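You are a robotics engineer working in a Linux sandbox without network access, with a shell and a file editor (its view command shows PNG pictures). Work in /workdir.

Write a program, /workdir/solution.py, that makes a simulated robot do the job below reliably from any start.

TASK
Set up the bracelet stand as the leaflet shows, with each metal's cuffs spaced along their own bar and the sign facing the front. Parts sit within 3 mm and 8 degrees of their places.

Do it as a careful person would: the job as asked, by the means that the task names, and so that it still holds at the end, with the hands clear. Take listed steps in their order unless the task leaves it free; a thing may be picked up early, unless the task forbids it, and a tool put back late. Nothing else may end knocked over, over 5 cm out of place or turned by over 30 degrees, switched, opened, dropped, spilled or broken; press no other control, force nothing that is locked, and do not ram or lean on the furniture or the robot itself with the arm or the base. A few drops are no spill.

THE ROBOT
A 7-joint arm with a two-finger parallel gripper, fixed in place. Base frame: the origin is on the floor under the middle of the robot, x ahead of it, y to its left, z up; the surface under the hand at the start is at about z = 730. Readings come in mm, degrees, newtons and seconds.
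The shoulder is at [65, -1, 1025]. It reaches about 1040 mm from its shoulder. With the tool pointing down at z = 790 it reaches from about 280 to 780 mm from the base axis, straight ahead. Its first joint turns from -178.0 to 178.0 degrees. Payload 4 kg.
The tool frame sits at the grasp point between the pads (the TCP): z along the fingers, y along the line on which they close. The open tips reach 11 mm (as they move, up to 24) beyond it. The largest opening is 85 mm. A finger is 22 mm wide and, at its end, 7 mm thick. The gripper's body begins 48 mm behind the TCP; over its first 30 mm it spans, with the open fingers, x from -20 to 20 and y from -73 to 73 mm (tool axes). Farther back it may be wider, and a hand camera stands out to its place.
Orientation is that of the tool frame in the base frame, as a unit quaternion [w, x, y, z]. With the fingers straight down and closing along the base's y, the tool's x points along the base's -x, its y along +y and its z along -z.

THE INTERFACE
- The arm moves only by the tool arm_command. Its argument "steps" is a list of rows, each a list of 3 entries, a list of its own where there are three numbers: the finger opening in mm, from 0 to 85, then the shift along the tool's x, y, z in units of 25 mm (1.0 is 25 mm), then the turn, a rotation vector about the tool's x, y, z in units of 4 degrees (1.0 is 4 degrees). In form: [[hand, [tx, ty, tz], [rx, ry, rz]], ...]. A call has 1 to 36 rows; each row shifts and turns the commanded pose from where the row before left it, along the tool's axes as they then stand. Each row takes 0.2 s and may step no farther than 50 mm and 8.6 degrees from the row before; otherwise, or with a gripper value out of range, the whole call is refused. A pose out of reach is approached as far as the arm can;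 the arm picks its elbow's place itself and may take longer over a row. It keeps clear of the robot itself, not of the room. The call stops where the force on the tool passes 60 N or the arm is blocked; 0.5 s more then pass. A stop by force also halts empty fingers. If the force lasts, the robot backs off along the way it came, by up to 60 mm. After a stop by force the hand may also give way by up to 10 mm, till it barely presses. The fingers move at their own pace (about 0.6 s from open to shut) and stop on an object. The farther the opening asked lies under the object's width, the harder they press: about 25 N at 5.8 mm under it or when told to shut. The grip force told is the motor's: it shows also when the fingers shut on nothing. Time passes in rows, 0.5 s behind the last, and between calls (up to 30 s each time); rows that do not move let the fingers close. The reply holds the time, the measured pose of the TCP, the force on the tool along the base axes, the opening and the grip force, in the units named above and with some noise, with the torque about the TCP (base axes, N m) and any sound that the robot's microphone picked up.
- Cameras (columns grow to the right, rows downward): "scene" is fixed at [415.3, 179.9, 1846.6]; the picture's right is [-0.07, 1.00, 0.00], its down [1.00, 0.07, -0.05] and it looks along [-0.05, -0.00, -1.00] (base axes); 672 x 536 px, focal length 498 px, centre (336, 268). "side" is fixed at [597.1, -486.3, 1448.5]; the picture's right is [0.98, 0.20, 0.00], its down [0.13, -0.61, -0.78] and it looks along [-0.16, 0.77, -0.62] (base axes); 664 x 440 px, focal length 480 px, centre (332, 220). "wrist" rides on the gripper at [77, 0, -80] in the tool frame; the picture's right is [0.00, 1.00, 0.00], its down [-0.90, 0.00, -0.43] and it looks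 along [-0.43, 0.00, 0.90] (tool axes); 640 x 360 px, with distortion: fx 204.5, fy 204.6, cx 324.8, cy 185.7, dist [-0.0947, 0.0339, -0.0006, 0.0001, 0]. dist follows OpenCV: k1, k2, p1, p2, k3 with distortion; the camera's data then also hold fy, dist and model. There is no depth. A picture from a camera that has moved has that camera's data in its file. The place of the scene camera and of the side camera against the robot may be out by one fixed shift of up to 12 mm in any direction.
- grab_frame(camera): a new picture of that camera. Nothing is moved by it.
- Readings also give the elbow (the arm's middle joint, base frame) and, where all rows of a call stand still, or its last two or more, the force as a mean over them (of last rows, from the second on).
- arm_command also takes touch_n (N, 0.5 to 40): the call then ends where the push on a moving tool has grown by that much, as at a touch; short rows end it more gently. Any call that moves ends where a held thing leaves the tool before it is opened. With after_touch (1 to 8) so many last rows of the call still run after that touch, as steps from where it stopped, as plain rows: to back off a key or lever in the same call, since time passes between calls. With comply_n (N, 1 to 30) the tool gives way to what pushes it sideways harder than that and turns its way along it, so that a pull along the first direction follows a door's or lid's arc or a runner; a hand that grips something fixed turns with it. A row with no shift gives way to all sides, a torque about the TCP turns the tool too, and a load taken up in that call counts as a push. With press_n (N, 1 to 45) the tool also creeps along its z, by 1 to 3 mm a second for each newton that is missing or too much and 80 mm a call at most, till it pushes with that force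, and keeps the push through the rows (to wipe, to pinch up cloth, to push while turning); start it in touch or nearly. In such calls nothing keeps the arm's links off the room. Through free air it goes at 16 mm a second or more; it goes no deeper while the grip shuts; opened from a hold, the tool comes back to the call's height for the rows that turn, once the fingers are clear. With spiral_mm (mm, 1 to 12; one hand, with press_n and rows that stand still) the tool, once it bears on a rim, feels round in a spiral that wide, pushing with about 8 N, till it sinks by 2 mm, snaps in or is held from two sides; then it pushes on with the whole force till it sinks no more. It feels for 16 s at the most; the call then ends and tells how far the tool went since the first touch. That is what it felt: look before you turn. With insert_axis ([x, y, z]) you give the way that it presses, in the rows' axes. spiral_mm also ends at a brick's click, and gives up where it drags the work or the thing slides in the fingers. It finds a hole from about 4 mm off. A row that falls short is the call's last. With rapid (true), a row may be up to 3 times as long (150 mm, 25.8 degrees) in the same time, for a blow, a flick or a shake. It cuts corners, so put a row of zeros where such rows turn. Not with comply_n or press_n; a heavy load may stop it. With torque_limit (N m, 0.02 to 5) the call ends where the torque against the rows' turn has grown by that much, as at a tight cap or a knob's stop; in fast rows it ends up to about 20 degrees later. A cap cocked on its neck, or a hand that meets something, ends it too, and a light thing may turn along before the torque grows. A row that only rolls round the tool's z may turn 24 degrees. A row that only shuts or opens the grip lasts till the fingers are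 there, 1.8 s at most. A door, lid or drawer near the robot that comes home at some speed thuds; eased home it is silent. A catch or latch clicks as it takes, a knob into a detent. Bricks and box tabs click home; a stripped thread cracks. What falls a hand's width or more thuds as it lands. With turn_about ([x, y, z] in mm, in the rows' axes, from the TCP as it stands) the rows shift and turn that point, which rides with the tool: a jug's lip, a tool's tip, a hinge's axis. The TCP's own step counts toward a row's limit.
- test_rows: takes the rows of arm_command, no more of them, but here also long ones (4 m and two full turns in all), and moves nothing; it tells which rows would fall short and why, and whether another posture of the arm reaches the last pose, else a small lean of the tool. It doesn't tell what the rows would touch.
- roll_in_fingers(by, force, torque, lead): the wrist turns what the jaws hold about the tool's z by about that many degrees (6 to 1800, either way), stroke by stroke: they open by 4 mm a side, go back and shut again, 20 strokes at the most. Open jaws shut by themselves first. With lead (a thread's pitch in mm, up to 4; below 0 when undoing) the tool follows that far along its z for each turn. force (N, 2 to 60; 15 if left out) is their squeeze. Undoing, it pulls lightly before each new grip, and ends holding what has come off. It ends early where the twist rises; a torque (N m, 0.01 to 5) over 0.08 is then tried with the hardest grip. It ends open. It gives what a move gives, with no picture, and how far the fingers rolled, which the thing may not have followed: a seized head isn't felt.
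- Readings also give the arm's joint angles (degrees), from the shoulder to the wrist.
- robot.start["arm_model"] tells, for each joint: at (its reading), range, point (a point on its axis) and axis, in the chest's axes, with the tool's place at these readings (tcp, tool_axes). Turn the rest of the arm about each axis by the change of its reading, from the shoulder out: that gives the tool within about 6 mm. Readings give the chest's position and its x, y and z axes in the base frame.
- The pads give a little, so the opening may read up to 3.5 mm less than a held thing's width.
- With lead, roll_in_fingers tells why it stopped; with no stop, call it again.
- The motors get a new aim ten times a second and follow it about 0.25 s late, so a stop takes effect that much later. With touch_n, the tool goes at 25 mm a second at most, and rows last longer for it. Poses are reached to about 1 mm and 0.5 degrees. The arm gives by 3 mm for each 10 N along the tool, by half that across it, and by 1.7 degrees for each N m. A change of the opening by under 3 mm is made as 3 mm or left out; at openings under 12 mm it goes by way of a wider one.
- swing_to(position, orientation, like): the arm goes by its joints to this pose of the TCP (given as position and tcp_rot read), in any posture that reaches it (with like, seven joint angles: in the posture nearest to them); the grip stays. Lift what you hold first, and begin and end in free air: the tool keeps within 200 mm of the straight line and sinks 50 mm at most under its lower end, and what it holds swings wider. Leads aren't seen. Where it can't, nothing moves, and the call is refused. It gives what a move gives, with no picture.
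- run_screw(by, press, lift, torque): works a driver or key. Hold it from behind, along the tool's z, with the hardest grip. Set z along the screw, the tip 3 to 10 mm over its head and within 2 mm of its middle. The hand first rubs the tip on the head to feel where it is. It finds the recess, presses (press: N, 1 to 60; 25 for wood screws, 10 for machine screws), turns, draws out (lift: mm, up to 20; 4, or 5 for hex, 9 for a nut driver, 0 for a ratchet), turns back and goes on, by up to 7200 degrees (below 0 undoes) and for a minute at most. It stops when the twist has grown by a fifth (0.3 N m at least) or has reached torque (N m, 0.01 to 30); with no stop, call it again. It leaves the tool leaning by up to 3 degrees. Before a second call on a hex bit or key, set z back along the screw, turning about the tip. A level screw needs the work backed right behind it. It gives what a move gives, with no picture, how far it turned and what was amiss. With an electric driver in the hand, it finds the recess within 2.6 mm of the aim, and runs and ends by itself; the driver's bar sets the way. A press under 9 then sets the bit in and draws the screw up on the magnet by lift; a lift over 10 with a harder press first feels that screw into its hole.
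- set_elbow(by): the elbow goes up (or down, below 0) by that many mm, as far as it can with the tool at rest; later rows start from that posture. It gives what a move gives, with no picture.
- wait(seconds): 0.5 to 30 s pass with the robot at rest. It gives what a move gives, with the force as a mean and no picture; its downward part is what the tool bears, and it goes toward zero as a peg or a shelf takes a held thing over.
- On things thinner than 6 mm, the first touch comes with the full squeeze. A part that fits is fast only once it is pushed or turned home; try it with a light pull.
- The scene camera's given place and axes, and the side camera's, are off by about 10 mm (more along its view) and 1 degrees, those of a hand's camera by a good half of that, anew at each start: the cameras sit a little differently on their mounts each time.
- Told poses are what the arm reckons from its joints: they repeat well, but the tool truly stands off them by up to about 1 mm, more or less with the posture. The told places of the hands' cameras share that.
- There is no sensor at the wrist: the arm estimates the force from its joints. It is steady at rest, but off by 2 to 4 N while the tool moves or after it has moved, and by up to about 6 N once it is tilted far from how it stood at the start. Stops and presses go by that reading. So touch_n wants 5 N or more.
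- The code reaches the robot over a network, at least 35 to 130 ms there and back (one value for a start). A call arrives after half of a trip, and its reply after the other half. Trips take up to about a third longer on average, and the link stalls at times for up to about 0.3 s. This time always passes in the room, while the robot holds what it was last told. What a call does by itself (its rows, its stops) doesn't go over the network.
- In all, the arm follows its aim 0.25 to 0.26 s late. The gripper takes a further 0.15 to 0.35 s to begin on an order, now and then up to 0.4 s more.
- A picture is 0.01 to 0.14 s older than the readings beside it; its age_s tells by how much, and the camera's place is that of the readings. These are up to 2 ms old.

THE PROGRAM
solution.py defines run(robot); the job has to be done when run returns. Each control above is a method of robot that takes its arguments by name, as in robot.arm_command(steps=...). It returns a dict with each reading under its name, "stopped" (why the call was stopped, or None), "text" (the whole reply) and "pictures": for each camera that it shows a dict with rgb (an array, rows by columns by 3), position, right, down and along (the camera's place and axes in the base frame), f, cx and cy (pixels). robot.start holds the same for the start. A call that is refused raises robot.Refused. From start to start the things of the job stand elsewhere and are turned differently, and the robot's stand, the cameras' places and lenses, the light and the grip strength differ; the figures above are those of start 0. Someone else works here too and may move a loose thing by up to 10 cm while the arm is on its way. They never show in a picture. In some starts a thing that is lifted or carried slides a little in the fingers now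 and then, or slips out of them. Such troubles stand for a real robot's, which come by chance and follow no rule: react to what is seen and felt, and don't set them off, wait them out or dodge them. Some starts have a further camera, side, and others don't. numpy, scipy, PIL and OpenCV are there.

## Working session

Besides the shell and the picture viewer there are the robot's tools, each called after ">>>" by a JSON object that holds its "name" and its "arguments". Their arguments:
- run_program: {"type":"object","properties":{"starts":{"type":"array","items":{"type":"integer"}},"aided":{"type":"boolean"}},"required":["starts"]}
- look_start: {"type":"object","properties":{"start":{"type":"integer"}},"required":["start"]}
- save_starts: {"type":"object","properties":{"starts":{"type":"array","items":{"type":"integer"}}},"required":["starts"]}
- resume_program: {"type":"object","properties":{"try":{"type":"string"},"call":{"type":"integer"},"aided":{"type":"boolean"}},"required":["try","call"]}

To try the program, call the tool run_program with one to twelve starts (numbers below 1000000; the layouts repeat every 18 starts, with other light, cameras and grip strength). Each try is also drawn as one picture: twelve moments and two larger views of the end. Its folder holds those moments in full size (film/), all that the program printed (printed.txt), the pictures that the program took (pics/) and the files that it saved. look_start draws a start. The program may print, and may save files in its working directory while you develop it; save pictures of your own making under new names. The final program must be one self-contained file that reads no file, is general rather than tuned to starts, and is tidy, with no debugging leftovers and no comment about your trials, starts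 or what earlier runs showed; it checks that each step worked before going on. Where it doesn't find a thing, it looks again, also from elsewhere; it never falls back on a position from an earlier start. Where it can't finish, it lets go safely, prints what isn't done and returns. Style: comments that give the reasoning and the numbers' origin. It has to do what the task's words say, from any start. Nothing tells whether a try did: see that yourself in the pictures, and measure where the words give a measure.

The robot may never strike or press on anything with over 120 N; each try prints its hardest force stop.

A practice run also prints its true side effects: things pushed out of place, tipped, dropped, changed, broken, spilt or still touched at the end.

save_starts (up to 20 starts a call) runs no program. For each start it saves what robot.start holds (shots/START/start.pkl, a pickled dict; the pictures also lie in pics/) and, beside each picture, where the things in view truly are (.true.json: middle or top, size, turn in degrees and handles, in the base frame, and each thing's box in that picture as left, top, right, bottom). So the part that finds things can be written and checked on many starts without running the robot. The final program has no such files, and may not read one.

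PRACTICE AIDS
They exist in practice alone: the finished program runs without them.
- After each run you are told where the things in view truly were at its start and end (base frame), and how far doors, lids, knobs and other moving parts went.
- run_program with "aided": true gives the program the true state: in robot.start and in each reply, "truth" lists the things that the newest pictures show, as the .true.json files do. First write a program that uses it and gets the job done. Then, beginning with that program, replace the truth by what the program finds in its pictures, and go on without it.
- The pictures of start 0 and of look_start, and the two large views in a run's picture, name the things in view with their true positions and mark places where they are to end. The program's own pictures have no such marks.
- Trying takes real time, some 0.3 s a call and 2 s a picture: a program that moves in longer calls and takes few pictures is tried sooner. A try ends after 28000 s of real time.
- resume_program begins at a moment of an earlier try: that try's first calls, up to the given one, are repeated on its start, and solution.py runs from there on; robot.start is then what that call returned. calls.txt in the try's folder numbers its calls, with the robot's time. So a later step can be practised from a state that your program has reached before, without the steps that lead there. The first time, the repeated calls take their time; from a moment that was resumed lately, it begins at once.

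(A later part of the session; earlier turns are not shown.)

```bash
cd /workdir && ls && wc -l src/*.py && cat build.py && cat src/a_geometry.py src/b_kit.py
```

```text
build.py
cal7.pkl
calls.py
core.py
dbg.py
ed.py
exp1.py
exp2.py
exp3.py
exp4.py
lib0.py
m1.py
m2.py
m3.py
m4.py
m5.py
m6.py
meas.py
mont.py
off.py
pic.py
pics
runs
shots
solution.py
src
src_v1
src_v2
start0
t1.py
t10.py
t11.py
t12.py
t13.py
t2.py
t3.py
t4.py
t5.py
t6.py
t7.py
t8.py
t9.py
v
x_drop.py
x_run.py
x_survey.py
  246 src/a_geometry.py
  168 src/b_kit.py
  285 src/c_vision.py
  117 src/d_arm.py
  186 src/e_bench.py
  243 src/f_parts.py
  224 src/g_survey.py
  120 src/h_plan.py
  203 src/i_job.py
 1792 total
import glob,sys,re
s='\n\n'.join(open(f).read().rstrip('\n')+'\n' for f in sorted(glob.glob('/workdir/src/[a-y]_*.py')))
open('/workdir/core.py','w').write(s+'\ndef log(*a): print(*a)\n')
if len(sys.argv)>1 and sys.argv[1]=='final': open('/workdir/solution.py','w').write(''.join(l for l in s.splitlines(True) if '# DBG' not in l))
elif len(sys.argv)>1: open('/workdir/solution.py','w').write(s+'\n\n'+'\n'.join(open(f).read() for f in sys.argv[1:]))
"""Sets up the bracelet stand in the order of its leaflet.

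Everything is planned in the stand's frame: the origin lies on top of the base board, midway
between its two long slots; u runs to the right (to the cuff racks), v to the back (to the
leaflet), z up. Lengths are in mm, angles in degrees, poses are 4 x 4 matrices.

The sizes of the kit were measured by triangulation in hand-camera pictures; the places of the
parts on the finished stand are read off the leaflet. Where the kit lies, how the hand camera sits
on its mount and where each part is are found anew, by fitting these shapes to edges in pictures.
"""
import collections
import functools
import itertools

import cv2
import numpy as np
from scipy.spatial.transform import Rotation


class Trouble(Exception):
    """A step did not go as it should; the text says what was seen or felt."""


class Stuck(Exception):
    """The job cannot go on."""


# ---------------------------------------------------------------- poses

X, Y, Z = np.eye(3)


def pose(position=(0, 0, 0), rotation=np.eye(3)):
    T = np.eye(4)
    T[:3, :3], T[:3, 3] = rotation, position
    return T


def shift(x, y, z):
    return pose((x, y, z))


def up(height):
    return shift(0, 0, height)


def turn(axis, degrees):
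    return pose(rotation=cv2.Rodrigues(np.radians(degrees) * np.asarray(axis, float))[0])


def inverse(T):
    return pose(-T[:3, :3].T @ T[:3, 3], T[:3, :3].T)


def apply(T, points):
    return np.asarray(points, float) @ T[:3, :3].T + T[:3, 3]


def from_twist(twist):
    """The pose for three shifts and a rotation vector in degrees."""
    return shift(*twist[:3]) @ turn(twist[3:], 1)


def to_twist(T):
    return np.r_[T[:3, 3], np.degrees(Rotation.from_matrix(T[:3, :3]).as_rotvec())]


def apart(A, B):
    """Distance and angle between two poses."""
    twist = to_twist(inverse(A) @ B)
    return np.linalg.norm(twist[:3]), np.linalg.norm(twist[3:])


def between(A, B, share):
    return A @ from_twist(share * to_twist(inverse(A) @ B))


def along_path(path, spacing):
    """Poses all along a path, at most about spacing mm apart."""
    return [between(a, b, share) for a, b in zip(path, path[1:])
            for share in np.linspace(0, 1, 2 + int(apart(a, b)[0] / spacing))[1:]]


def unit(vectors):
    return vectors / (np.linalg.norm(vectors, axis=-1, keepdims=True) + 1e-9)


def heading(degrees, elevation=0):
    a, e = np.radians([degrees, elevation])
    return np.array([np.cos(a) * np.cos(e), np.sin(a) * np.cos(e), np.sin(e)])


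def lean_of(direction):
    """The angle between a unit vector and the vertical."""
    return np.degrees(np.arccos(np.clip(direction[2], -1, 1)))


def levelled(T, axis):
    """The two turns about that axis of T that make its y level."""
    level = np.cross(T[2, :3], axis)
    angle = np.degrees(np.arctan2(np.cross(Y, level) @ axis, level[1]))
    return [turn(axis, angle), turn(axis, angle + 180)]


def hand_down(yaw, tilt=0, roll=0):
    """Fingers down with the camera's side towards yaw; tilt swings the tips to that side."""
    return turn(Z, yaw) @ turn(X, 180) @ turn(Y, tilt) @ turn(X, roll)


# ---------------------------------------------------------------- shapes

class Solid:
    """A box, or a cylinder about its z; serves to tell what is hidden and what is in the way."""

    def __init__(self, T, half, is_round=False):
        self.T, self.half, self.is_round = T, np.asarray(half, float), is_round
        self.radius = np.linalg.norm(self.half)

    def moved(self, T):
        return Solid(T @ self.T, self.half, self.is_round)

    def local(self, points):
        return (points - self.T[:3, 3]) @ self.T[:3, :3]

    def distance(self, points):
        p = np.abs(self.local(points))
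        if self.is_round:
            out = np.c_[np.hypot(p[:, 0], p[:, 1]), p[:, 2]] - self.half[1:]
        else:
            out = p - self.half
        return np.linalg.norm(np.maximum(out, 0), axis=1) + np.minimum(out.max(axis=1), 0)

    def hides(self, points, eye, grow):
        """Which of the points this solid, grown by so many mm, hides from the eye."""
        half = np.maximum(self.half + grow, 0.2)
        p = self.local(points)
        ray = self.local(eye) - p + 1e-9
        a, b = (-half - p) / ray, (half - p) / ray
        enter, leave = np.minimum(a, b).max(axis=1), np.maximum(a, b).min(axis=1)
        if self.is_round:
            square = (ray[:, :2] ** 2).sum(axis=1)
            middle = -(p[:, :2] * ray[:, :2]).sum(axis=1) / square
            spread = middle ** 2 - ((p[:, :2] ** 2).sum(axis=1) - half[0] ** 2) / square
            spread = np.sqrt(np.maximum(spread, 0))
            enter, leave = np.maximum(enter, middle - spread), np.minimum(leave, middle + spread)
        return (enter < leave) & (leave > 0) & (enter < 1)

    def skin(self, spacing):
        """Points all over the surface."""
        counts = np.ceil(2 * self.half / spacing).astype(int) + 1 + self.is_round
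        grid = np.stack(np.meshgrid(*[np.linspace(-1, 1, n) for n in counts]), -1).reshape(-1, 3)
        grid = grid[np.abs(grid).max(axis=1) > 0.999]
        if self.is_round:
            grid[:, :2] = unit(grid[:, :2]) * np.abs(grid[:, :2]).max(axis=1, keepdims=True)
        return apply(self.T, grid * self.half)


def box(centre, size):
    return Solid(pose(centre), np.divide(size, 2))


def cylinder(centre, radius, length, along_x=False):
    return Solid(pose(centre) @ turn(Y, 90 * along_x), (radius, radius, length / 2), True)


def link(a, b, thickness, width):
    """A box between two points (y, z), so wide along x."""
    dy, dz = np.subtract(b, a)
    T = shift(0, *np.add(a, b) / 2) @ turn(X, np.degrees(np.arctan2(dz, dy)))
    return Solid(T, (width / 2, np.hypot(dy, dz) / 2, thickness / 2))


def edge(a, b, normal_1, normal_2, crease, polarity=0, spacing=2.5):
    """Rows of: point, direction, the two faces' normals, whether it shows as a crease, polarity."""
    a, b = np.asarray(a, float), np.asarray(b, float)
    length = np.linalg.norm(b - a)
    count = max(1, int(length / spacing))
    points = a + np.outer((np.arange(count) + 0.5) / count, b - a)
    rest = np.r_[(b - a) / length, normal_1, normal_2, crease, polarity]
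    return np.c_[points, np.tile(rest, (count, 1))]


def prism_edges(outline, width, creases=True, spacing=2.5):
    """Edges of an anticlockwise outline in (y, z) that is drawn out along x."""
    corners = np.c_[np.zeros(len(outline)), outline]
    following = np.roll(corners, -1, axis=0)
    normals = unit(np.cross(following - corners, X))
    half, rows = X * width / 2, []
    for a, b, normal, before in zip(corners, following, normals, np.roll(normals, 1, axis=0)):
        rows += [edge(a + s * half, b + s * half, normal, s * X, creases, 0, spacing)
                 for s in (-1, 1)]
        rows.append(edge(a - half, a + half, normal, before, creases and normal @ before < 0.8,
                         0, spacing))
    return np.vstack(rows)


def moved_edges(T, rows):
    turned = [rows[:, k:k + 3] @ T[:3, :3].T for k in (3, 6, 9)]
    return np.hstack([apply(T, rows[:, :3]), *turned, rows[:, 12:]])


def box_edges(centre, size, spacing=2.5):
    outline = np.array([(-1, -1), (1, -1), (1, 1), (-1, 1)]) * np.divide(size[1:], 2)
    return moved_edges(pose(centre), prism_edges(outline, size[0], spacing=spacing))


def lathe_edges(profile, spacing=2.5, facets=28):
    """Edges of a profile of (radius, z), given anticlockwise, that is spun about z."""
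    corners = np.array([(r, 0, z) for r, z in profile], float)
    normals = unit(np.cross(Y, np.diff(corners, axis=0)))
    back, on = (turn(Z, s * 180 / facets)[:3, :3] for s in (-1, 1))
    rows = []
    for k, normal in enumerate(normals):
        if abs(normal[0]) > 0.1:
            rows.append(edge(corners[k], corners[k + 1], back @ normal, on @ normal, False, 0,
                             spacing))
        if k and corners[k, 0] > 0:
            rows.append(edge(corners[k] - Y / 2, corners[k] + Y / 2, normal, normals[k - 1],
                             normal @ normals[k - 1] < 0.5))
    rows = np.vstack(rows)
    return np.vstack([moved_edges(turn(Z, 360 * k / facets), rows) for k in range(facets)])


def flat_edges(centre, size, polarity, spacing):
    """A level rectangle that is redder (+1) or less red (-1) inside than around it."""
    c = [np.add(centre, (a * size[0] / 2, b * size[1] / 2, 0))
         for a, b in ((-1, -1), (1, -1), (1, 1), (-1, 1))]
    return np.vstack([edge(c[k - 1], c[k], Z, Z, True, polarity, spacing) for k in range(4)])


class Shape:
    def __init__(self, edges, solids, twins=(np.eye(4),)):
        """twins are the turns that leave the shape as it looks."""
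        self.edges, self.solids, self.twins = np.vstack(edges), solids, twins
        self.skin = np.vstack([s.skin(max(6, s.radius / 12)) for s in solids])
        self.middle = (self.skin.min(axis=0) + self.skin.max(axis=0)) / 2
        self.radius = np.linalg.norm(self.skin - self.middle, axis=1).max()

    def outline(self, eye):
        """The edge rows that face the eye as outlines or as clear creases."""
        rows = self.edges
        ray = unit(eye - rows[:, :3])
        a, b = (ray * rows[:, 6:9]).sum(axis=1), (ray * rows[:, 9:12]).sum(axis=1)
        shown = (a * b < 0) | ((rows[:, 12] > 0) & (np.minimum(a, b) > 0.25))
        end_on = np.abs((ray * rows[:, 3:6]).sum(axis=1)) > 0.96
        return rows[shown & ~end_on]
# ---------------------------------------------------------------- the kit

MAT_Z, TABLE_Z = -18, -27
TABLE_HEIGHT = 730                                   # in the robot's frame, as the task gives it
TABLE = ((0, 215, TABLE_Z), (1134, 780))              # middle of the top, size
MAT = ((35, 30, MAT_Z), (860, 320))
BOARD = ((35, -10, 0), (320, 210))
SLOT_U, SLOT_SIZE = 100, (10, 121)
SIGN_V, SIGN_SLOT_SIZE = -103.7, (141.4, 7)
HOLE, HOLE_SIZE = (160, -40), (14.8, 14.8)
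TAB_DEPTH, PEG_DEPTH, SIGN_DEPTH = 13.5, 13, 12
NOTCHES = ((-62, 55), (0, 85), (62, 115))            # v and z of their floors, front to back
BAR_RADIUS, BAR_END = 12, 12
CUFF_RADIUS, CUFF_WALL, CUFF_WIDTH = 29, 1.8, 13
CUFF_PLACES = (-55, 0, 55)                           # along the bar, from the view "from above"
CUFF_METALS = ("copper", "brass", "aluminium")       # front to back, as the leaflet shows
FLANGE_TOP, RING_HEIGHT = 10, 8
RACK_V, RACK_U, RAIL_TOP = (-70, 30, 130), (246, 424), 44
RACK_PLACES = (287, 335, 383)
SIDE_HOLDERS = ((-329, 70), (-377, 70))
BAR_PLACES = ((-167, 60), (-222, 60), (-277, 60))
SIGN_HOLDER, HOLDER_TOP = (-237, -102), -8
HALF_TURN = (np.eye(4), turn(Z, 180))


def side_shape():
    outline = [(-85, 0), (-60, 0), (-60, -TAB_DEPTH), (60, -TAB_DEPTH), (60, 0), (85, 0)]
    solids = [box((0, 0, -TAB_DEPTH / 2), (9, 120, TAB_DEPTH))]
    for (v, floor), (front, back) in zip(NOTCHES[::-1], ((31, 85), (-31, 31), (-85, -31))):
        top = floor + 15
        outline += [(back, top), (v + 9, top), (v + 6.5, top - 2.5), (v + 6.5, floor),
                    (v - 6.5, floor), (v - 6.5, top - 2.5), (v - 9, top), (front, top)]
        solids += [link((front, floor / 2), (back, floor / 2), floor, 9),
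                   link((front, floor + 7.5), (v - 8, floor + 7.5), 15, 9),
                   link((v + 8, floor + 7.5), (back, floor + 7.5), 15, 9)]
    return Shape([prism_edges(outline, 9)], solids)


def bar_shape():
    velvet = lathe_edges([(0, -94), (BAR_RADIUS, -94), (BAR_RADIUS, 94), (0, 94)], 5)
    ends = [((s * 103, 0, 0), (18, BAR_END, BAR_END)) for s in (-1, 1)]
    return Shape([moved_edges(turn(Y, 90), velvet)] + [box_edges(*end, 2) for end in ends],
                 [cylinder((0, 0, 0), BAR_RADIUS, 188, True)] + [box(*end) for end in ends],
                 [half @ turn(X, roll) for half in HALF_TURN for roll in (0, 90, 180, 270)])


def cuff_shape():
    def arc(radius, count):                          # the gap at the bottom spans 64 degrees
        angles = np.radians(np.linspace(-58, 238, count))
        return radius * np.c_[np.cos(angles), np.sin(angles)]

    outline = np.vstack([arc(CUFF_RADIUS, 45), arc(CUFF_RADIUS - CUFF_WALL, 45)[::-1]])
    middle = arc(CUFF_RADIUS - CUFF_WALL / 2, 15)
    solids = [link(a, b, 1.2, CUFF_WIDTH) for a, b in zip(middle, middle[1:])]
    return Shape([prism_edges(outline, CUFF_WIDTH, creases=False)], solids, HALF_TURN)


def post_shape():
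    profile = [(0, 0), (14.6, 0), (14.6, FLANGE_TOP), (8.3, FLANGE_TOP), (8.3, 40), (2, 62), (0, 62)]
    return Shape([lathe_edges(profile), PEG.edges],
                 [*PEG.solids, cylinder((0, 0, 5), 14.6, 10), cylinder((0, 0, 25), 8.3, 30),
                  cylinder((0, 0, 45), 5.4, 10), cylinder((0, 0, 56), 2, 12)],
                 [turn(Z, angle) for angle in (0, 90, 180, 270)])


def ring_shape():
    low, high = -RING_HEIGHT / 2, RING_HEIGHT / 2
    edges = lathe_edges([(9, low), (11, low), (11, high), (9, high), (9, low), (11, low)])
    corners = [10 * heading(angle)[:2] for angle in range(0, 361, 45)]
    walls = [link(a, b, 1.2, RING_HEIGHT).moved(turn(Y, 90)) for a, b in zip(corners, corners[1:])]
    return Shape([edges], walls, (np.eye(4), turn(X, 180)))


def fixture_shape():
    """What is fixed: mat, board, racks and holders."""
    edges = [flat_edges(*MAT, -1, 10), flat_edges(*BOARD, 1, 5),
             flat_edges((0, SIGN_V, 0), SIGN_SLOT_SIZE, -1, 3),
             flat_edges((*HOLE, 0), HOLE_SIZE, -1, 2)]
    edges += [flat_edges((s * SLOT_U, 0, 0), SLOT_SIZE, -1, 3) for s in (-1, 1)]
    solids = [box(np.subtract(top, (0, 0, depth / 2)), (*size, depth))
              for (top, size), depth in ((MAT, 9), (BOARD, 18))]
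    for v in RACK_V:
        solids += [box((u, v, 15), (8, 20, 66)) for u in RACK_U]
        solids.append(box((335, v, RAIL_TOP - 4), (170, 8, 8)))
        edges += [flat_edges((u, v, 48), (8, 20), 1, 3) for u in RACK_U]
        edges.append(flat_edges((335, v, RAIL_TOP), (170, 8), 1, 5))
    solids += [box((*place, -13), (21, 133, 10)) for place in SIDE_HOLDERS]
    solids += [box((*SIGN_HOLDER, -13), (153, 18, 10)), box((35, 152, -12), (26, 26, 12))]
    solids += [cylinder((u, 152, -16), 7.4, 4) for u in (110, 175)]
    edges.append(flat_edges((35, 152, -6), (25.6, 25.6), 1, 3))
    return Shape(edges, solids)


def box_shape(centre, size, spacing, twins=HALF_TURN):
    return Shape([box_edges(centre, size, spacing)], [box(centre, size)], twins)


PEG = box_shape((0, 0, -PEG_DEPTH / 2), (13.8, 13.8, PEG_DEPTH), 1.2)
SIDE, BAR, CUFF, POST, RING = side_shape(), bar_shape(), cuff_shape(), post_shape(), ring_shape()
SIGN = box_shape((0, 0, 21), (140, 6, 42), 2.5)
FIXTURES = fixture_shape()

# The leaflet is an A3 card that leans back by 30 degrees; its origin is the middle of its foot.
LEAFLET = Shape([moved_edges(turn(X, 60), flat_edges((0, 148, 0), (420, 297), 0, 10))],
                [box((0, 148, -3), (420, 297, 6)).moved(turn(X, 60))])

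# Only to be kept clear of: the table, the wall at its left end and the cloth behind the racks.
SURROUNDINGS = [box(TABLE[0] - 20 * Z, (*TABLE[1], 40)), box((-570, 200, 300), (40, 900, 700)),
                box((420, 330, TABLE_Z + 20), (240, 120, 40))]


def over(area, u, v, margin=0):
    (middle_u, middle_v, _), (length, width) = area
    return (abs(u - middle_u) < length / 2 + margin) & (abs(v - middle_v) < width / 2 + margin)


def ground(u, v):
    return np.where(over(BOARD, u, v), 0, np.where(over(MAT, u, v), MAT_Z, TABLE_Z))


# ---------------------------------------------------------------- the hand

def tip_reach(opening):
    """How far the tips stand beyond the TCP: they swing on links of 57 mm."""
    return np.sqrt(57.15 ** 2 - (opening / 2 - 5) ** 2) - 33


@functools.lru_cache(maxsize=None)
def hand_solids(opening):
    """Fingers and palm in the tool frame, as measured in side views of the hand."""
    pad, tip = opening / 2, tip_reach(opening)
    solids = [box((0, 0, -80), (42, 84, 40)), box((0, 0, -54), (30, 44, 12))]
    for s in (-1, 1):
        inner, outer = (s * (pad + 8), tip - 44), (s * (pad + 25.5), tip - 51)
        crank = (s * 60, -65 - 24 * (opening / 85) ** 1.2)
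        solids += [box((0, s * (pad + 3.75), tip - 18.75), (22, 7.5, 37.5)),
                   box((0, s * (pad + 10.5), tip - 23), (15, 7, 35)),
                   link(inner, outer, 12, 28), link(outer, crank, 13, 32),
                   link((s * 13, -77), inner, 12, 39), cylinder((0, *inner), 6, 30, True),
                   cylinder((0, *outer), 6.3, 29, True), cylinder((0, *crank), 7, 32, True)]
    return solids


# Behind the palm: wrist, hand camera on its stalk, and two housings, all with some mm to spare.
WRIST = [cylinder((0, 0, -165), 42, 130), cylinder((0, 0, -295), 55, 130),
         box((83, 0, -98), (46, 40, 44)), box((52, 0, -120), (36, 24, 30)),
         box((58, 0, -158), (50, 104, 42)), box((-45, 0, -104), (32, 36, 42))]


@functools.lru_cache(maxsize=None)
def hand_skin(opening, spacing):
    return np.vstack([s.skin(spacing) for s in hand_solids(opening)]
                     + [s.skin(max(spacing, 12)) for s in WRIST])


def clearance(points, solids, enough=20):
    """The least distance between the points and the solids, up to enough."""
    low, high = points.min(axis=0), points.max(axis=0)
    least = enough
    for solid in solids:
        middle, extent = solid.T[:3, 3], np.abs(solid.T[:3, :3]) @ solid.half + enough
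        if np.all(middle + extent > low) and np.all(middle - extent < high):
            near = points[(np.abs(points - middle) < extent).all(axis=1)]
            if len(near):
                least = min(least, solid.distance(near).min())
    return least
```

```bash
cd /workdir && cat src/c_vision.py
```

```text
# ---------------------------------------------------------------- vision

BLUR = 3


def told_pose(picture):
    axes = np.column_stack([picture["right"], picture["down"], picture["along"]])
    return pose(picture["position"], Rotation.from_matrix(axes).as_matrix())


def sample(image, pixels):
    """The image at pixels, an array (..., 2) of any shape."""
    flat = np.clip(pixels.reshape(-1, 2), -9, 9999).astype(np.float32)
    grid = np.resize(flat, (len(flat) // 1024 + 1, 1024, 2))
    values = cv2.remap(image, grid, None, cv2.INTER_LINEAR, borderMode=cv2.BORDER_REPLICATE)
    return values.reshape(-1, *image.shape[2:])[:len(flat)].reshape(pixels.shape[:-1] + image.shape[2:])


class View:
    """A picture with its camera's pose, and the fingers that stood in front of it."""

    def __init__(self, picture, camera, fingers=()):
        self.picture, self.camera, self.fingers = picture, camera, fingers
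        self.image = cv2.GaussianBlur(picture["rgb"].astype(np.float32), (0, 0), 0.7)

    @property
    def eye(self):
        return self.camera[:3, 3]

    def project(self, points):
        """Pixels of the points, and whether they lie in the picture."""
        c = self.picture
        local = (points - self.eye) @ self.camera[:3, :3]
        depth = np.maximum(local[..., 2], 1e-3)
        x, y = local[..., 0] / depth, local[..., 1] / depth
        k1, k2, p1, p2, k3 = c.get("dist", np.zeros(5))
        r = x * x + y * y
        scale = 1 + r * (k1 + r * (k2 + r * k3))
        column = c["cx"] + c["f"] * (x * scale + 2 * p1 * x * y + p2 * (r + 2 * x * x))
        row = c["cy"] + c.get("fy", c["f"]) * (y * scale + 2 * p2 * x * y + p1 * (r + 2 * y * y))
        rows, columns = self.image.shape[:2]
        inside = (depth > 15) & (r < 3) & (column > 4) & (column < columns - 5)
        return np.stack([column, row], -1), inside & (row > 4) & (row < rows - 5)

    def unhidden(self, points, solids, grow=-0.5):
        """Which points are in plain sight. Solids shrink a little so as not to hide their own edges."""
        free = self.project(points)[1]
        rays = unit(points - self.eye)
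        for group, by in ((self.fingers, grow + 1.5), (solids, grow)):
            for solid in group:
                middle = solid.T[:3, 3] - self.eye
                aside = middle @ middle - np.maximum(rays @ middle, 0) ** 2
                test = free & (aside < (solid.radius + 2 * max(by, 0)) ** 2)
                if test.any():
                    free[test] = ~solid.hides(points[test], self.eye, by)
        return free

    def outline(self, shape, T):
        return moved_edges(T, shape.outline(apply(inverse(T), self.eye)))

    def across(self, rows):
        """Pixels of edge rows, and the directions along and across the edges in the picture."""
        pixels = self.project(rows[:, :3])[0]
        along = unit(self.project(rows[:, :3] + 0.2 * rows[:, 3:6])[0] - pixels)
        return pixels, along, along[:, ::-1] * (1, -1)

    def match(self, rows, reach):
        """Seeks the colour step within reach pixels across each edge point.

        Returns whether one was found, how many pixels off it lies, and by how many pixels the
        point moves towards it for a mm along u, v and z.
        """
        pixels, along, normal = self.across(rows)
        steps = np.arange(-reach - 1, reach + 1.01, 0.25)
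        line = pixels[:, None] + steps[:, None] * normal[:, None]
        profile = sum(sample(self.image, line + k * along[:, None]) for k in (-1, 0, 1)) / 3
        slope, steps = profile[:, 4:] - profile[:, :-4], steps[2:-2]
        strength = np.linalg.norm(slope, axis=2) * (rows[:, 13:] * slope[..., 0] >= 0)
        inner = strength[:, 2:-2]
        peaks = inner * (inner >= strength[:, 1:-3]) * (inner >= strength[:, 3:-1])
        best = (peaks * np.exp(-0.5 * (steps[2:-2] / reach) ** 2)).argmax(axis=1)
        each = np.arange(len(rows))
        a, b, c = (strength[each, best + k] for k in (0, 2, 4))
        offset = steps[best + 2] + 0.5 * np.clip(0.5 * (a - c) / np.minimum(a - 2 * b + c, -1e-6), -1, 1)
        gain = np.stack([((self.project(rows[:, :3] + 0.1 * axis)[0] - pixels) * normal).sum(axis=1)
                         for axis in (X, Y, Z)], axis=1) / 0.1
        return peaks[each, best] > 5, offset, gain   # grain alone makes steps of up to about 4

    def explain(self, solids):
        """Works out the edges that are left on the table when all that is known is blanked out.

        Each pixel of field holds the edge's direction as cos and sin of twice its angle, scaled
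        down where the edge is faint, and whether the pixel counts.
        """
        c, (height, width) = self.picture, self.image.shape[:2]
        lens = np.array([[c["f"], 0, c["cx"]], [0, c.get("fy", c["f"]), c["cy"]], [0, 0, 1]])
        grid = np.dstack(np.meshgrid(np.arange(0.5, width, 2), np.arange(0.5, height, 2)))
        rays = cv2.undistortPoints(grid.reshape(-1, 1, 2), lens, c.get("dist"))[:, 0]
        rays = np.c_[rays, np.ones(len(rays))] @ self.camera[:3, :3].T
        ends = self.eye + rays * (self.eye[2] - TABLE_Z) / np.maximum(-rays[:, 2:], 0.05)
        rim = over(TABLE, ends[:, 0], ends[:, 1], 5) & ~over(TABLE, ends[:, 0], ends[:, 1], -3)
        counts = self.unhidden(ends, solids, 1.5) & ~rim
        counts = cv2.resize(counts.reshape(grid.shape[:2]).astype(np.uint8), (width, height),
                            interpolation=cv2.INTER_NEAREST)
        r, g, b = np.moveaxis(self.image + 4, 2, 0)
        cloth = cv2.morphologyEx(np.uint8((b > 1.15 * g) & (b > 1.4 * r)), cv2.MORPH_CLOSE, np.ones((9, 9)))
        counts[cv2.dilate(cv2.erode(cloth, np.ones((3, 3))), np.ones((9, 9))) > 0] = 0
        rows = FIXTURES.edges[self.project(FIXTURES.edges[:, :3])[1]]
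        lines = [self.project(rows[:, :3] + by * rows[:, 3:6])[0] for by in (-5, 5)]
        cv2.polylines(counts, list(np.stack(lines, 1).round().astype(np.int32)), False, 0, 3)
        fine, coarse = ([cv2.Sobel(image, cv2.CV_32F, *order, scale=1 / 8) for order in ((1, 0), (0, 1))]
                        for image in (self.image, cv2.GaussianBlur(self.image, (0, 0), 2.5)))
        energy, soft = (np.square(slopes).sum(axis=(0, 3)) for slopes in (fine, coarse))
        sharp = np.clip(1.6 * (1 - np.sqrt(soft / (energy + 1e-3))), 0, 1)   # shadows have soft edges
        dx, dy = fine
        field = np.dstack([(dx * dx - dy * dy).sum(axis=2), 2 * (dx * dy).sum(axis=2)])
        field *= (sharp / (energy + 40))[..., None]
        self.field = np.dstack([field * counts[..., None], counts])

    def agreement(self, rows):
        """The summed agreement of the edges with the field, and how many of their points count."""
        pixels, _, normal = self.across(rows)
        doubled = np.c_[normal[:, 0] ** 2 - normal[:, 1] ** 2, 2 * normal[:, 0] * normal[:, 1]]
        field = sample(self.field, pixels)
        return np.array([(field[:, :2] * doubled).sum(), field[:, 2].sum()])

    def evidence(self, points, field):
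        """Which points the field shows, and for those the six numbers that, multiplied with
        products(d, d), give the agreement of an edge that runs along d through the point."""
        pixels, shown = self.project(points)
        field = sample(field, pixels[shown])
        shown[shown] = field[:, 2] > 0.3
        field = field[field[:, 2] > 0.3]
        ray = unit(points[shown] - self.eye)
        x = unit(np.cross(self.camera[:3, 1], ray))
        y = np.cross(ray, x)
        form = field[:, :1] * (products(y, y) - products(x, x)) - 2 * field[:, 1:2] * products(x, y)
        return shown, form


def products(a, b):
    """The six entries of the symmetric product of vectors, scaled so that dot products hold."""
    i, j = [0, 1, 2, 0, 0, 1], [0, 1, 2, 1, 2, 2]
    return (a[:, i] * b[:, j] + a[:, j] * b[:, i]) / np.sqrt([4, 4, 4, 2, 2, 2])


def twist_gain(points, gain, T):
    """Pixels per mm and per degree, for shifts along and turns about the axes of T."""
    lever = np.cross(points - T[:3, 3], gain)
    return np.c_[gain @ T[:3, :3], np.radians(lever @ T[:3, :3])]


def robust_step(gains, offsets, sigma, so_far, reach):
    """The step that best explains the offsets; sigma is how far each unknown may be from zero.

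    Stray matches are weighted down. Errors along one edge are much alike, so a point counts as if
    it were good to one pixel only.
    """
    prior = 1 / np.square(sigma)
    step = np.zeros(len(prior))
    for scale in np.geomspace(reach, max(0.4, reach / 5), 6):
        weighted = gains.T / (1 + ((offsets - gains @ step) / scale) ** 2)
        step = np.linalg.solve(weighted @ gains + np.diag(prior), weighted @ offsets - prior * so_far)
    return step


def fit(shape, T, views, solids, sigma, axes=np.eye(4), reaches=(6, 4, 2.5, 1.5)):
    """Moves the shape from T onto the edges in the views.

    sigma tells how far it may be off along and about axes (given in the shape's frame). Returns the
    pose, the share of its visible edge points that lie on edges, and their number.
    """
    start = T @ axes
    for reach in (*reaches, None):
        in_the_way = solids + [s.moved(T) for s in shape.solids]
        gains, offsets, seen = [np.zeros((0, 6))], [np.zeros(0)], 0
        for view in views:
            rows = view.outline(shape, T)
            rows = rows[view.unhidden(rows[:, :3], in_the_way)]
            if len(rows):
                found, offset, gain = view.match(rows, reach or 2.5)
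                gains.append(twist_gain(rows[found, :3], gain[found], T @ axes))
                offsets.append(offset[found])
                seen += len(rows)
        gains, offsets = np.vstack(gains), np.concatenate(offsets)
        if reach:
            step = robust_step(gains, offsets, sigma, to_twist(inverse(start) @ T @ axes), reach)
            T = T @ axes @ from_twist(step) @ inverse(axes)
    return T, np.sum(np.abs(offsets) < 1) / max(seen, 1), seen


def likeness(shape, T, views, solids):
    """How well the leftover edges in the views show the shape at T; 1 at best."""
    in_the_way = solids + [s.moved(T) for s in shape.solids]
    sums = np.array([0.0, 50])                       # keeps scraps of an outline from winning
    for view in views:
        rows = view.outline(shape, T)
        rows = rows[view.unhidden(rows[:, :3], in_the_way)]
        if len(rows):
            sums += view.agreement(rows)
    return sums[0] / sums[1]


def nearest(views, point, count):
    showing = [view for view in views if view.unhidden(point[None], [])[0]]
    return sorted(showing, key=lambda view: np.linalg.norm(view.eye - point))[:count]


def orientations(axis, leans, step, spins):
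    """Turns that point the axis all round, step degrees apart, at each of the leans."""
    turns = []
    for lean in leans:
        count = max(1, round(360 * np.sin(np.radians(lean)) / step))
        turns += [turn(Z, 360 * k / count) @ turn(Y, lean) @ turn(Z, spin) @ turn(np.cross(axis, Z), 90)
                  for k in range(count) for spin in spins]
    return turns


def scan(shape, turns, views, low, high, spacing, keep):
    """The poses, with the shape's middle between low and high, that the leftover edges vote for.

    The edges of all views are gathered in a grid over the table. They meet in the same cells only
    where they truly are, so sliding the turned shape through the grid finds it at any height.
    """
    turned = []
    for R in turns:                                  # 90 of the edge points that show from above
        rows = np.vstack([shape.outline(300 * heading(a, 62) @ R[:3, :3]) for a in range(0, 360, 72)])
        turned.append(moved_edges(R @ pose(-shape.middle), rows[np.linspace(0, len(rows) - 1, 90).astype(int)]))
    cells = np.round([edges[:, :3] / spacing for edges in turned]).astype(int)
    first = cells.min(axis=(0, 1))
    size = np.ceil(np.subtract(high, low) / spacing).astype(int) + 1
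    whole = size + cells.max(axis=(0, 1)) - first
    fields = [cv2.GaussianBlur(view.field, (0, 0), spacing / BLUR) for view in views]
    grid = np.zeros((*whole, 6), np.float32)
    for layer in range(whole[2]):
        points = low + spacing * (first + np.indices((*whole[:2], 1)).reshape(3, -1).T + layer * Z)
        forms, counts = np.zeros((len(points), 6)), np.ones((len(points), 1))
        for view, field in zip(views, fields if points[0, 2] > TABLE_Z - spacing else ()):
            shown, form = view.evidence(points, field)
            forms[shown] += form
            counts[shown] += 1
        grid[:, :, layer] = (forms / counts).reshape(*whole[:2], 6)
    best, which = np.full(size, -np.inf, np.float32), np.zeros(size, int)
    for k, (edges, corners) in enumerate(zip(turned, cells - first)):
        votes = np.zeros(size, np.float32)
        for corner, form in zip(corners, products(edges[:, 3:6], edges[:, 3:6]).astype(np.float32)):
            votes += grid[tuple(map(slice, corner, corner + size))] @ form
        which[votes > best] = k
        best = np.maximum(best, votes)
    chosen, around = [], int(10 / spacing)
    for _ in range(keep):
        cell = np.unravel_index(best.argmax(), size)
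        chosen.append(pose(low + spacing * np.array(cell)) @ turns[which[cell]] @ pose(-shape.middle))
        best[tuple(slice(max(c - around, 0), c + around + 1) for c in cell)] = -np.inf
    return chosen


def find_mat(pictures):
    """The stand's frame to some mm, from the green mat as seen in the pictures, or None."""
    size = 4.0                                       # mm a pixel of the plan view
    x, y = np.meshgrid(*[np.arange(-1200, 1200, size)] * 2)
    plan = np.dstack([x, y, np.full_like(x, TABLE_HEIGHT + MAT_Z - TABLE_Z)])
    green = np.zeros(x.shape, np.float32)
    for picture in pictures:
        view = View(picture, told_pose(picture))
        pixels, inside = view.project(plan)
        r, g, b = np.moveaxis(sample(view.image, pixels) + 4, 2, 0)
        green += inside & (g > 1.14 * r) & (b > 0.72 * g) & (b < 1.3 * g)
    green = np.minimum(green, 1)
    a, b = np.meshgrid(*[np.arange(-135, 136) * size] * 2)

    def best_at(yaw):
        c, s = heading(yaw)[:2]
        u, v = a * c + b * s, b * c - a * s
        bare = over(MAT, u, v) & ~over(BOARD, u, v)
        pattern = np.where(bare, 1, -1.0 * over(MAT, u, v, 25)).astype(np.float32) / np.float32(bare.sum())
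        _, score, _, (column, row) = cv2.minMaxLoc(cv2.matchTemplate(green, pattern, cv2.TM_CCORR))
        return score, yaw, x[row + 135, column + 135], y[row + 135, column + 135]

    rough = max(best_at(yaw) for yaw in range(0, 360, 4))[1]
    score, yaw, x0, y0 = max(best_at(rough + d) for d in np.arange(-3, 3.1, 0.5))
    # Parts and the arm cover some of the mat, so well under all of it shows green.
    return shift(x0, y0, TABLE_HEIGHT - TABLE_Z) @ turn(Z, yaw) if score > 0.3 else None
```

```bash
cd /workdir && cat src/d_arm.py src/e_bench.py
```

```text
# ---------------------------------------------------------------- the arm

class Arm:
    """Kinematics and motion, in the robot's frame."""

    def __init__(self, robot):
        self.robot, self.reading = robot, robot.start
        model = robot.start["arm_model"]
        chest = pose(robot.start["chest position"], np.transpose(robot.start["chest axes"]))
        self.zero, self.limits = np.array(model["at"]), np.array(model["range"])
        self.points = apply(chest, model["point"])
        self.axes = unit(np.array(model["axis"]) @ chest[:3, :3].T)
        axes = Rotation.from_matrix(np.transpose(model["tool_axes"])).as_matrix()
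        self.tool_at_zero = chest @ pose(model["tcp"], axes)
        self.wrist_length = np.linalg.norm(self.points[5] - self.tool_at_zero[:3, 3])
        self.tool = pose(robot.start["position"], self.tool_at_zero[:3, :3])
        self.opening = 85

    @property
    def width(self):
        return self.reading["gripper_width"]

    def note(self, reading):
        w, x, y, z = reading["tcp_rot"]
        self.reading = reading
        self.tool = pose(reading["position"], Rotation.from_quat([x, y, z, w]).as_matrix())

    def forward(self, joints):
        """The tool's pose at these joint angles, and a point and the direction of each axis."""
        T, points, axes = np.eye(4), [], []
        for point, axis, angle in zip(self.points, self.axes, joints - self.zero):
            points.append(apply(T, point))
            axes.append(T[:3, :3] @ axis)
            R = turn(axis, angle)[:3, :3]
            T = T @ pose(point - R @ point, R)
        return T @ self.tool_at_zero, np.array(points), np.array(axes)

    def solve(self, T):
        """Joint angles for T with the elbow up (third joint at zero), limits aside; or None."""
        wrist = apply(T, (0, 0, -self.wrist_length)) - self.points[0]
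        swing = np.degrees(np.arctan2(wrist[1], wrist[0]))
        yaw = np.degrees(np.arctan2(T[1, 1], T[0, 1])) + 90
        joints, free = np.array([swing, 30, 0, 90, 0, 60, yaw - swing]), [0, 1, 3, 4, 5, 6]
        for _ in range(25):
            now, points, axes = self.forward(joints)
            spin = cv2.Rodrigues(T[:3, :3] @ now[:3, :3].T)[0].ravel()
            error = np.r_[T[:3, 3] - now[:3, 3], 300 * spin]
            if np.linalg.norm(error) < 0.05:
                return (joints + 180) % 360 - 180
            J = np.vstack([np.cross(axes, now[:3, 3] - points).T, 300 * axes.T])[:, free]
            step = np.degrees(np.linalg.solve(J.T @ J + 50 * np.eye(6), J.T @ error))
            joints[free] += step * min(1, 25 / np.abs(step).max())
        return None

    def posture(self, T):
        """Joint angles for T if it is reached with room to spare, away from singular postures."""
        joints = self.solve(T)
        if joints is None:
            return None
        low, high = (self.limits + np.outer([10, 10, 0, 0, 60, 6, 15], (1, -1))).T
        low[3], low[5] = 22, 10                      # elbow and wrist stay bent
        return joints if np.all((low <= joints) & (joints <= high)) else None

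    def face(self, azimuth):
        """Takes up a plain posture high over the table: elbow up, camera away from the base."""
        for radius, height, tilt in itertools.product((470, 530), (330, 390), (0, 15)):
            T = turn(Z, azimuth) @ shift(radius, 0, TABLE_HEIGHT + height) @ hand_down(0, tilt)
            x, y, z, w = Rotation.from_matrix(T[:3, :3]).as_quat().tolist()
            try:
                self.note(self.robot.swing_to(position=T[:3, 3].tolist(), orientation=[w, x, y, z],
                                              like=self.solve(T).tolist()))
            except self.robot.Refused:
                continue
            return not self.reading["stopped"]
        return False

    def send(self, poses, **options):
        """One row for each pose. Returns why the arm stopped on the way, or None.

        Rows start from the measured pose, which makes up for the friction that has left the tool
        some tenths of a mm beside its last aim.
        """
        for first in range(0, len(poses), 36):
            path = ([self.tool] + poses)[first:first + 37]
            twists = [to_twist(inverse(a) @ b) for a, b in zip(path, path[1:])]
            rows = [[self.opening, (t[:3] / 25).tolist(), (t[3:] / 4).tolist()] for t in twists]
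            self.note(self.robot.arm_command(steps=rows, **options))
            if self.reading["stopped"]:
                break
        return self.reading["stopped"]

    def follow(self, path, step, **options):
        """Goes through the poses of path by up to step mm a row, starting and ending gently."""
        path = [self.tool] + list(path)
        rows_needed = [max(d / step, a / min(7, step / 4), 1e-6)
                       for d, a in (apart(a, b) for a, b in zip(path, path[1:]))]
        marks = np.r_[0, np.cumsum(rows_needed)]
        ramp = 3 if step > 12 else 1
        count = next(n for n in itertools.count(1)
                     if sum(min(k + 1, n - k, ramp) for k in range(n)) >= marks[-1] * ramp)
        speeds = np.array([min(k + 1, count - k, ramp) for k in range(count)], float)
        poses = []
        for mark in np.cumsum(speeds) / speeds.sum() * marks[-1]:
            k = min(np.searchsorted(marks, mark), len(path) - 1) - 1
            poses.append(between(path[k], path[k + 1], (mark - marks[k]) / rows_needed[k]))
        return self.send(poses, **options)

    def raise_elbow(self):
        """Rows that turn the wrist let the elbow drift aside; the plans count on it being up."""
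        if abs(self.reading["joint angles"][2]) > 25:
            self.note(self.robot.set_elbow(by=60))

    def set_fingers(self, opening):
        self.opening = float(opening)
        return self.send([self.tool])


# ---------------------------------------------------------------- the bench

class Bench:
    """What is known of the table, and looks and moves in the stand's frame."""

    def __init__(self, robot):
        self.robot, self.arm = robot, Arm(robot)
        self.told_mount = inverse(self.arm.tool) @ told_pose(robot.start["pictures"]["wrist"])
        self.mount_error = np.eye(4)
        self.frame = self.surveyed_frame = None      # the stand's frame in the robot's
        self.things = []
        self.held = self.grip = None                 # the part in the fingers, and how it was taken
        self.in_hand = self.as_seen = None           # its pose in the tool, and as the camera has it
        self.load = self.way_out = None              # points that it takes up; the tool's first path

    @property
    def tool(self):
        return inverse(self.frame) @ self.arm.tool

    @property
    def mount(self):
        return self.told_mount @ self.mount_error

    def solids(self, but=()):
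        """The solids of all loose things whose places are known."""
        if self.held:
            self.held.T = self.tool @ self.in_hand
        return [s for thing in self.things if thing not in but for s in thing.solids()]

    def obstacles(self, but=()):
        return self.solids(but) + FIXTURES.solids + SURROUNDINGS

    # ------------------------------------------------------------ looking

    def picture(self, camera="wrist"):
        picture = self.robot.grab_frame(camera=camera)["pictures"][camera]
        if camera == "wrist":                        # fresher than the reading after the last move
            self.arm.tool = told_pose(picture) @ inverse(self.told_mount)
        return picture

    def view(self, picture, tool=None):
        """The hand camera's picture in the stand's frame; with tool, the view it would have there."""
        if tool is None:
            tool = inverse(self.frame) @ told_pose(picture) @ inverse(self.told_mount)
        fingers = [s.moved(tool) for s in hand_solids(round(self.arm.width))]
        return View(picture, tool @ self.mount, fingers)

    def look(self):
        """Takes a picture, and sets the frame right for this spot by the fixed things in it.

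        The tool truly stands up to 1 mm off its told pose, and differently in each posture.
        """
        picture = self.picture()
        self.frame = self.surveyed_frame
        T = fit(FIXTURES, np.eye(4), [self.view(picture)], self.solids(),
                (0.7, 0.7, 0.7, 0.1, 0.1, 0.1), self.tool, (3, 2, 1.5))[0]
        self.frame = self.surveyed_frame @ T
        return self.view(picture)

    def viewpoint(self, target, distance, yaw, tilt=0):
        """The tool's pose that has the target a little over the picture's middle, off the fingers."""
        T = hand_down(yaw, tilt)
        return pose(target - apply(T @ self.mount, distance * unit(np.array([0, -0.15, 1])))) @ T

    def calibrate(self, pictures, mount_too=True):
        """Finds the frame and the camera's error on its mount together, from the fixed things.

        Each picture may also be off by a shift of its own, the arm's error in that posture.
        Returns the share of the edge points that ended on edges.
        """
        count = len(pictures)
        mount = np.repeat((8, 1) if mount_too else (0.01, 0.01), 3)
        sigma = np.r_[20, 20, 3, 0.1, 0.1, 3, mount, np.full(3 * count, 0.4)]
        unknown, start, mount_start = np.zeros(len(sigma)), self.surveyed_frame, self.mount_error
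        self.frame = start
        for reach in (12, 9, 6, 4, 2.5, 1.5, 1.5):
            gains, offsets, seen = [], [], 0
            for k, picture in enumerate(pictures):
                view = self.view(picture)
                view.camera = shift(*-unknown[12 + 3 * k:15 + 3 * k]) @ view.camera
                rows = view.outline(FIXTURES, np.eye(4))
                rows = rows[view.unhidden(rows[:, :3], self.solids() + FIXTURES.solids)]
                found, offset, gain = view.match(rows, reach)
                points, gain = rows[found, :3], gain[found]
                gains.append(np.hstack([twist_gain(points, gain, np.eye(4)),
                                        -twist_gain(points, gain, view.camera),
                                        np.kron(np.eye(count)[k], gain)]))
                offsets.append(offset[found])
                seen += len(rows)
            offsets = np.concatenate(offsets)
            unknown += robust_step(np.vstack(gains), offsets, sigma, unknown, reach)
            self.frame = self.surveyed_frame = start @ from_twist(unknown[:6])
            self.mount_error = mount_start @ from_twist(unknown[6:12])
        return np.sum(np.abs(offsets) < 1) / max(seen, 1)

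    # ------------------------------------------------------------ moving

    def posture(self, T):
        return self.arm.posture(self.frame @ T)

    def room(self, poses, opening, obstacles, load=(), spacing=8):
        """The least clearance of the hand, and of the points that it carries, at these poses."""
        points = np.vstack([hand_skin(round(opening), spacing), *load])
        return min(clearance(apply(T, points), obstacles) for T in poses)

    def fingers_hold(self, grip):
        """The pads give, so that the opening reads up to 3.5 mm less than what they hold."""
        gone = "left the tool" in (self.arm.reading["stopped"] or "")
        return not gone and -4.5 < self.arm.width - grip.width < 2

    def move(self, path, step, touch=None):
        """Goes through the poses of path; with touch (N), returns whether it met something."""
        options = {"touch_n": touch} if touch else {}
        stopped = self.arm.follow([self.frame @ T for T in path], step, **options)
        if self.held and not self.fingers_hold(self.grip):
            part, self.held = self.held, None
            part.T, part.lost = self.tool @ self.in_hand, True
            raise Trouble(f"the {part.name} slipped out of the fingers")
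        if stopped and not touch:
            raise Trouble(f"the arm stopped on its way: {stopped}")
        return bool(stopped)

    def raised(self, T, height):
        """T lifted to that height, or as near it as the arm reaches, and the joint angles there.

        Far out, the arm gets higher with the fingers pointing outwards.
        """
        lift, origin = max(height - T[2, 3], 0), pose(T[:3, 3])
        outwards = unit(np.cross(T[:3, 3] - inverse(self.frame)[:3, 3], Z))
        for less, tilt in itertools.product(np.arange(0, lift, 15), (0, 8, 16, 24)):
            if tilt < (lift - less) / 2:
                lifted = up(lift - less) @ origin @ turn(outwards, tilt) @ inverse(origin) @ T
                joints = self.posture(lifted)
                if joints is not None:
                    return lifted, joints
        return T, self.arm.solve(self.frame @ T)

    def route(self, goal):
        """Up, across and down to goal: the lowest such way that is clear, or None.

        The way across is even in the joint angles, so the wrist never turns the wrong way round.
        """
        load = [self.load] if self.held else []
        obstacles, opening = self.obstacles([self.held]), max(self.arm.width, self.arm.opening)
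        best = (5, None)                             # less room than 5 mm is no way at all
        for height in range(int(min(self.tool[2, 3], goal[2, 3])), 420, 15):
            (a, joints_a), (b, joints_b) = self.raised(self.tool, height), self.raised(goal, height)
            if joints_a is None or joints_b is None:
                break
            count = 2 + int(np.dot(apart(a, b), (1, 3)) / 20)
            across = [inverse(self.frame) @ self.arm.forward(joints)[0]
                      for joints in np.linspace(joints_a, joints_b, count)[1:-1]]
            room = self.room([a, b], opening, obstacles, load)
            if room > best[0]:
                room = min(room, self.room([a, *across], opening, obstacles, load))
            if room > best[0]:
                best = (room, [a, *across, b, goal])
            if room >= 15:                           # covers the corners that the arm cuts
                break
        return best[1]

    def travel(self, goal, route=None):
        """Takes the hand to goal, with a halt over the start and over the goal."""
        route = route or self.route(goal)
        if route is None:
            raise Trouble("there is no clear way for the hand")
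        lifted, *across, _ = route
        step = 30 if self.held else 45
        if apart(lifted, self.tool)[0] > 3:
            self.move([lifted], step)
        self.move(across, step)
        if apart(goal, self.tool)[0] > 3:
            self.move([goal], step)
        self.arm.raise_elbow()

    def visit(self, viewpoints):
        """Travels to the first of the viewpoints that is in reach and clear; tells if there was one."""
        obstacles, self.arm.opening = self.obstacles(), 85
        clear = (T for T in viewpoints if self.posture(T) is not None
                 and self.room([up(height) @ T for height in (0, 40, 80)], 85, obstacles) > 15)
        for T in itertools.islice(clear, 6):
            route = self.route(T)
            if route:
                self.travel(T, route)
                return True
        return False
```

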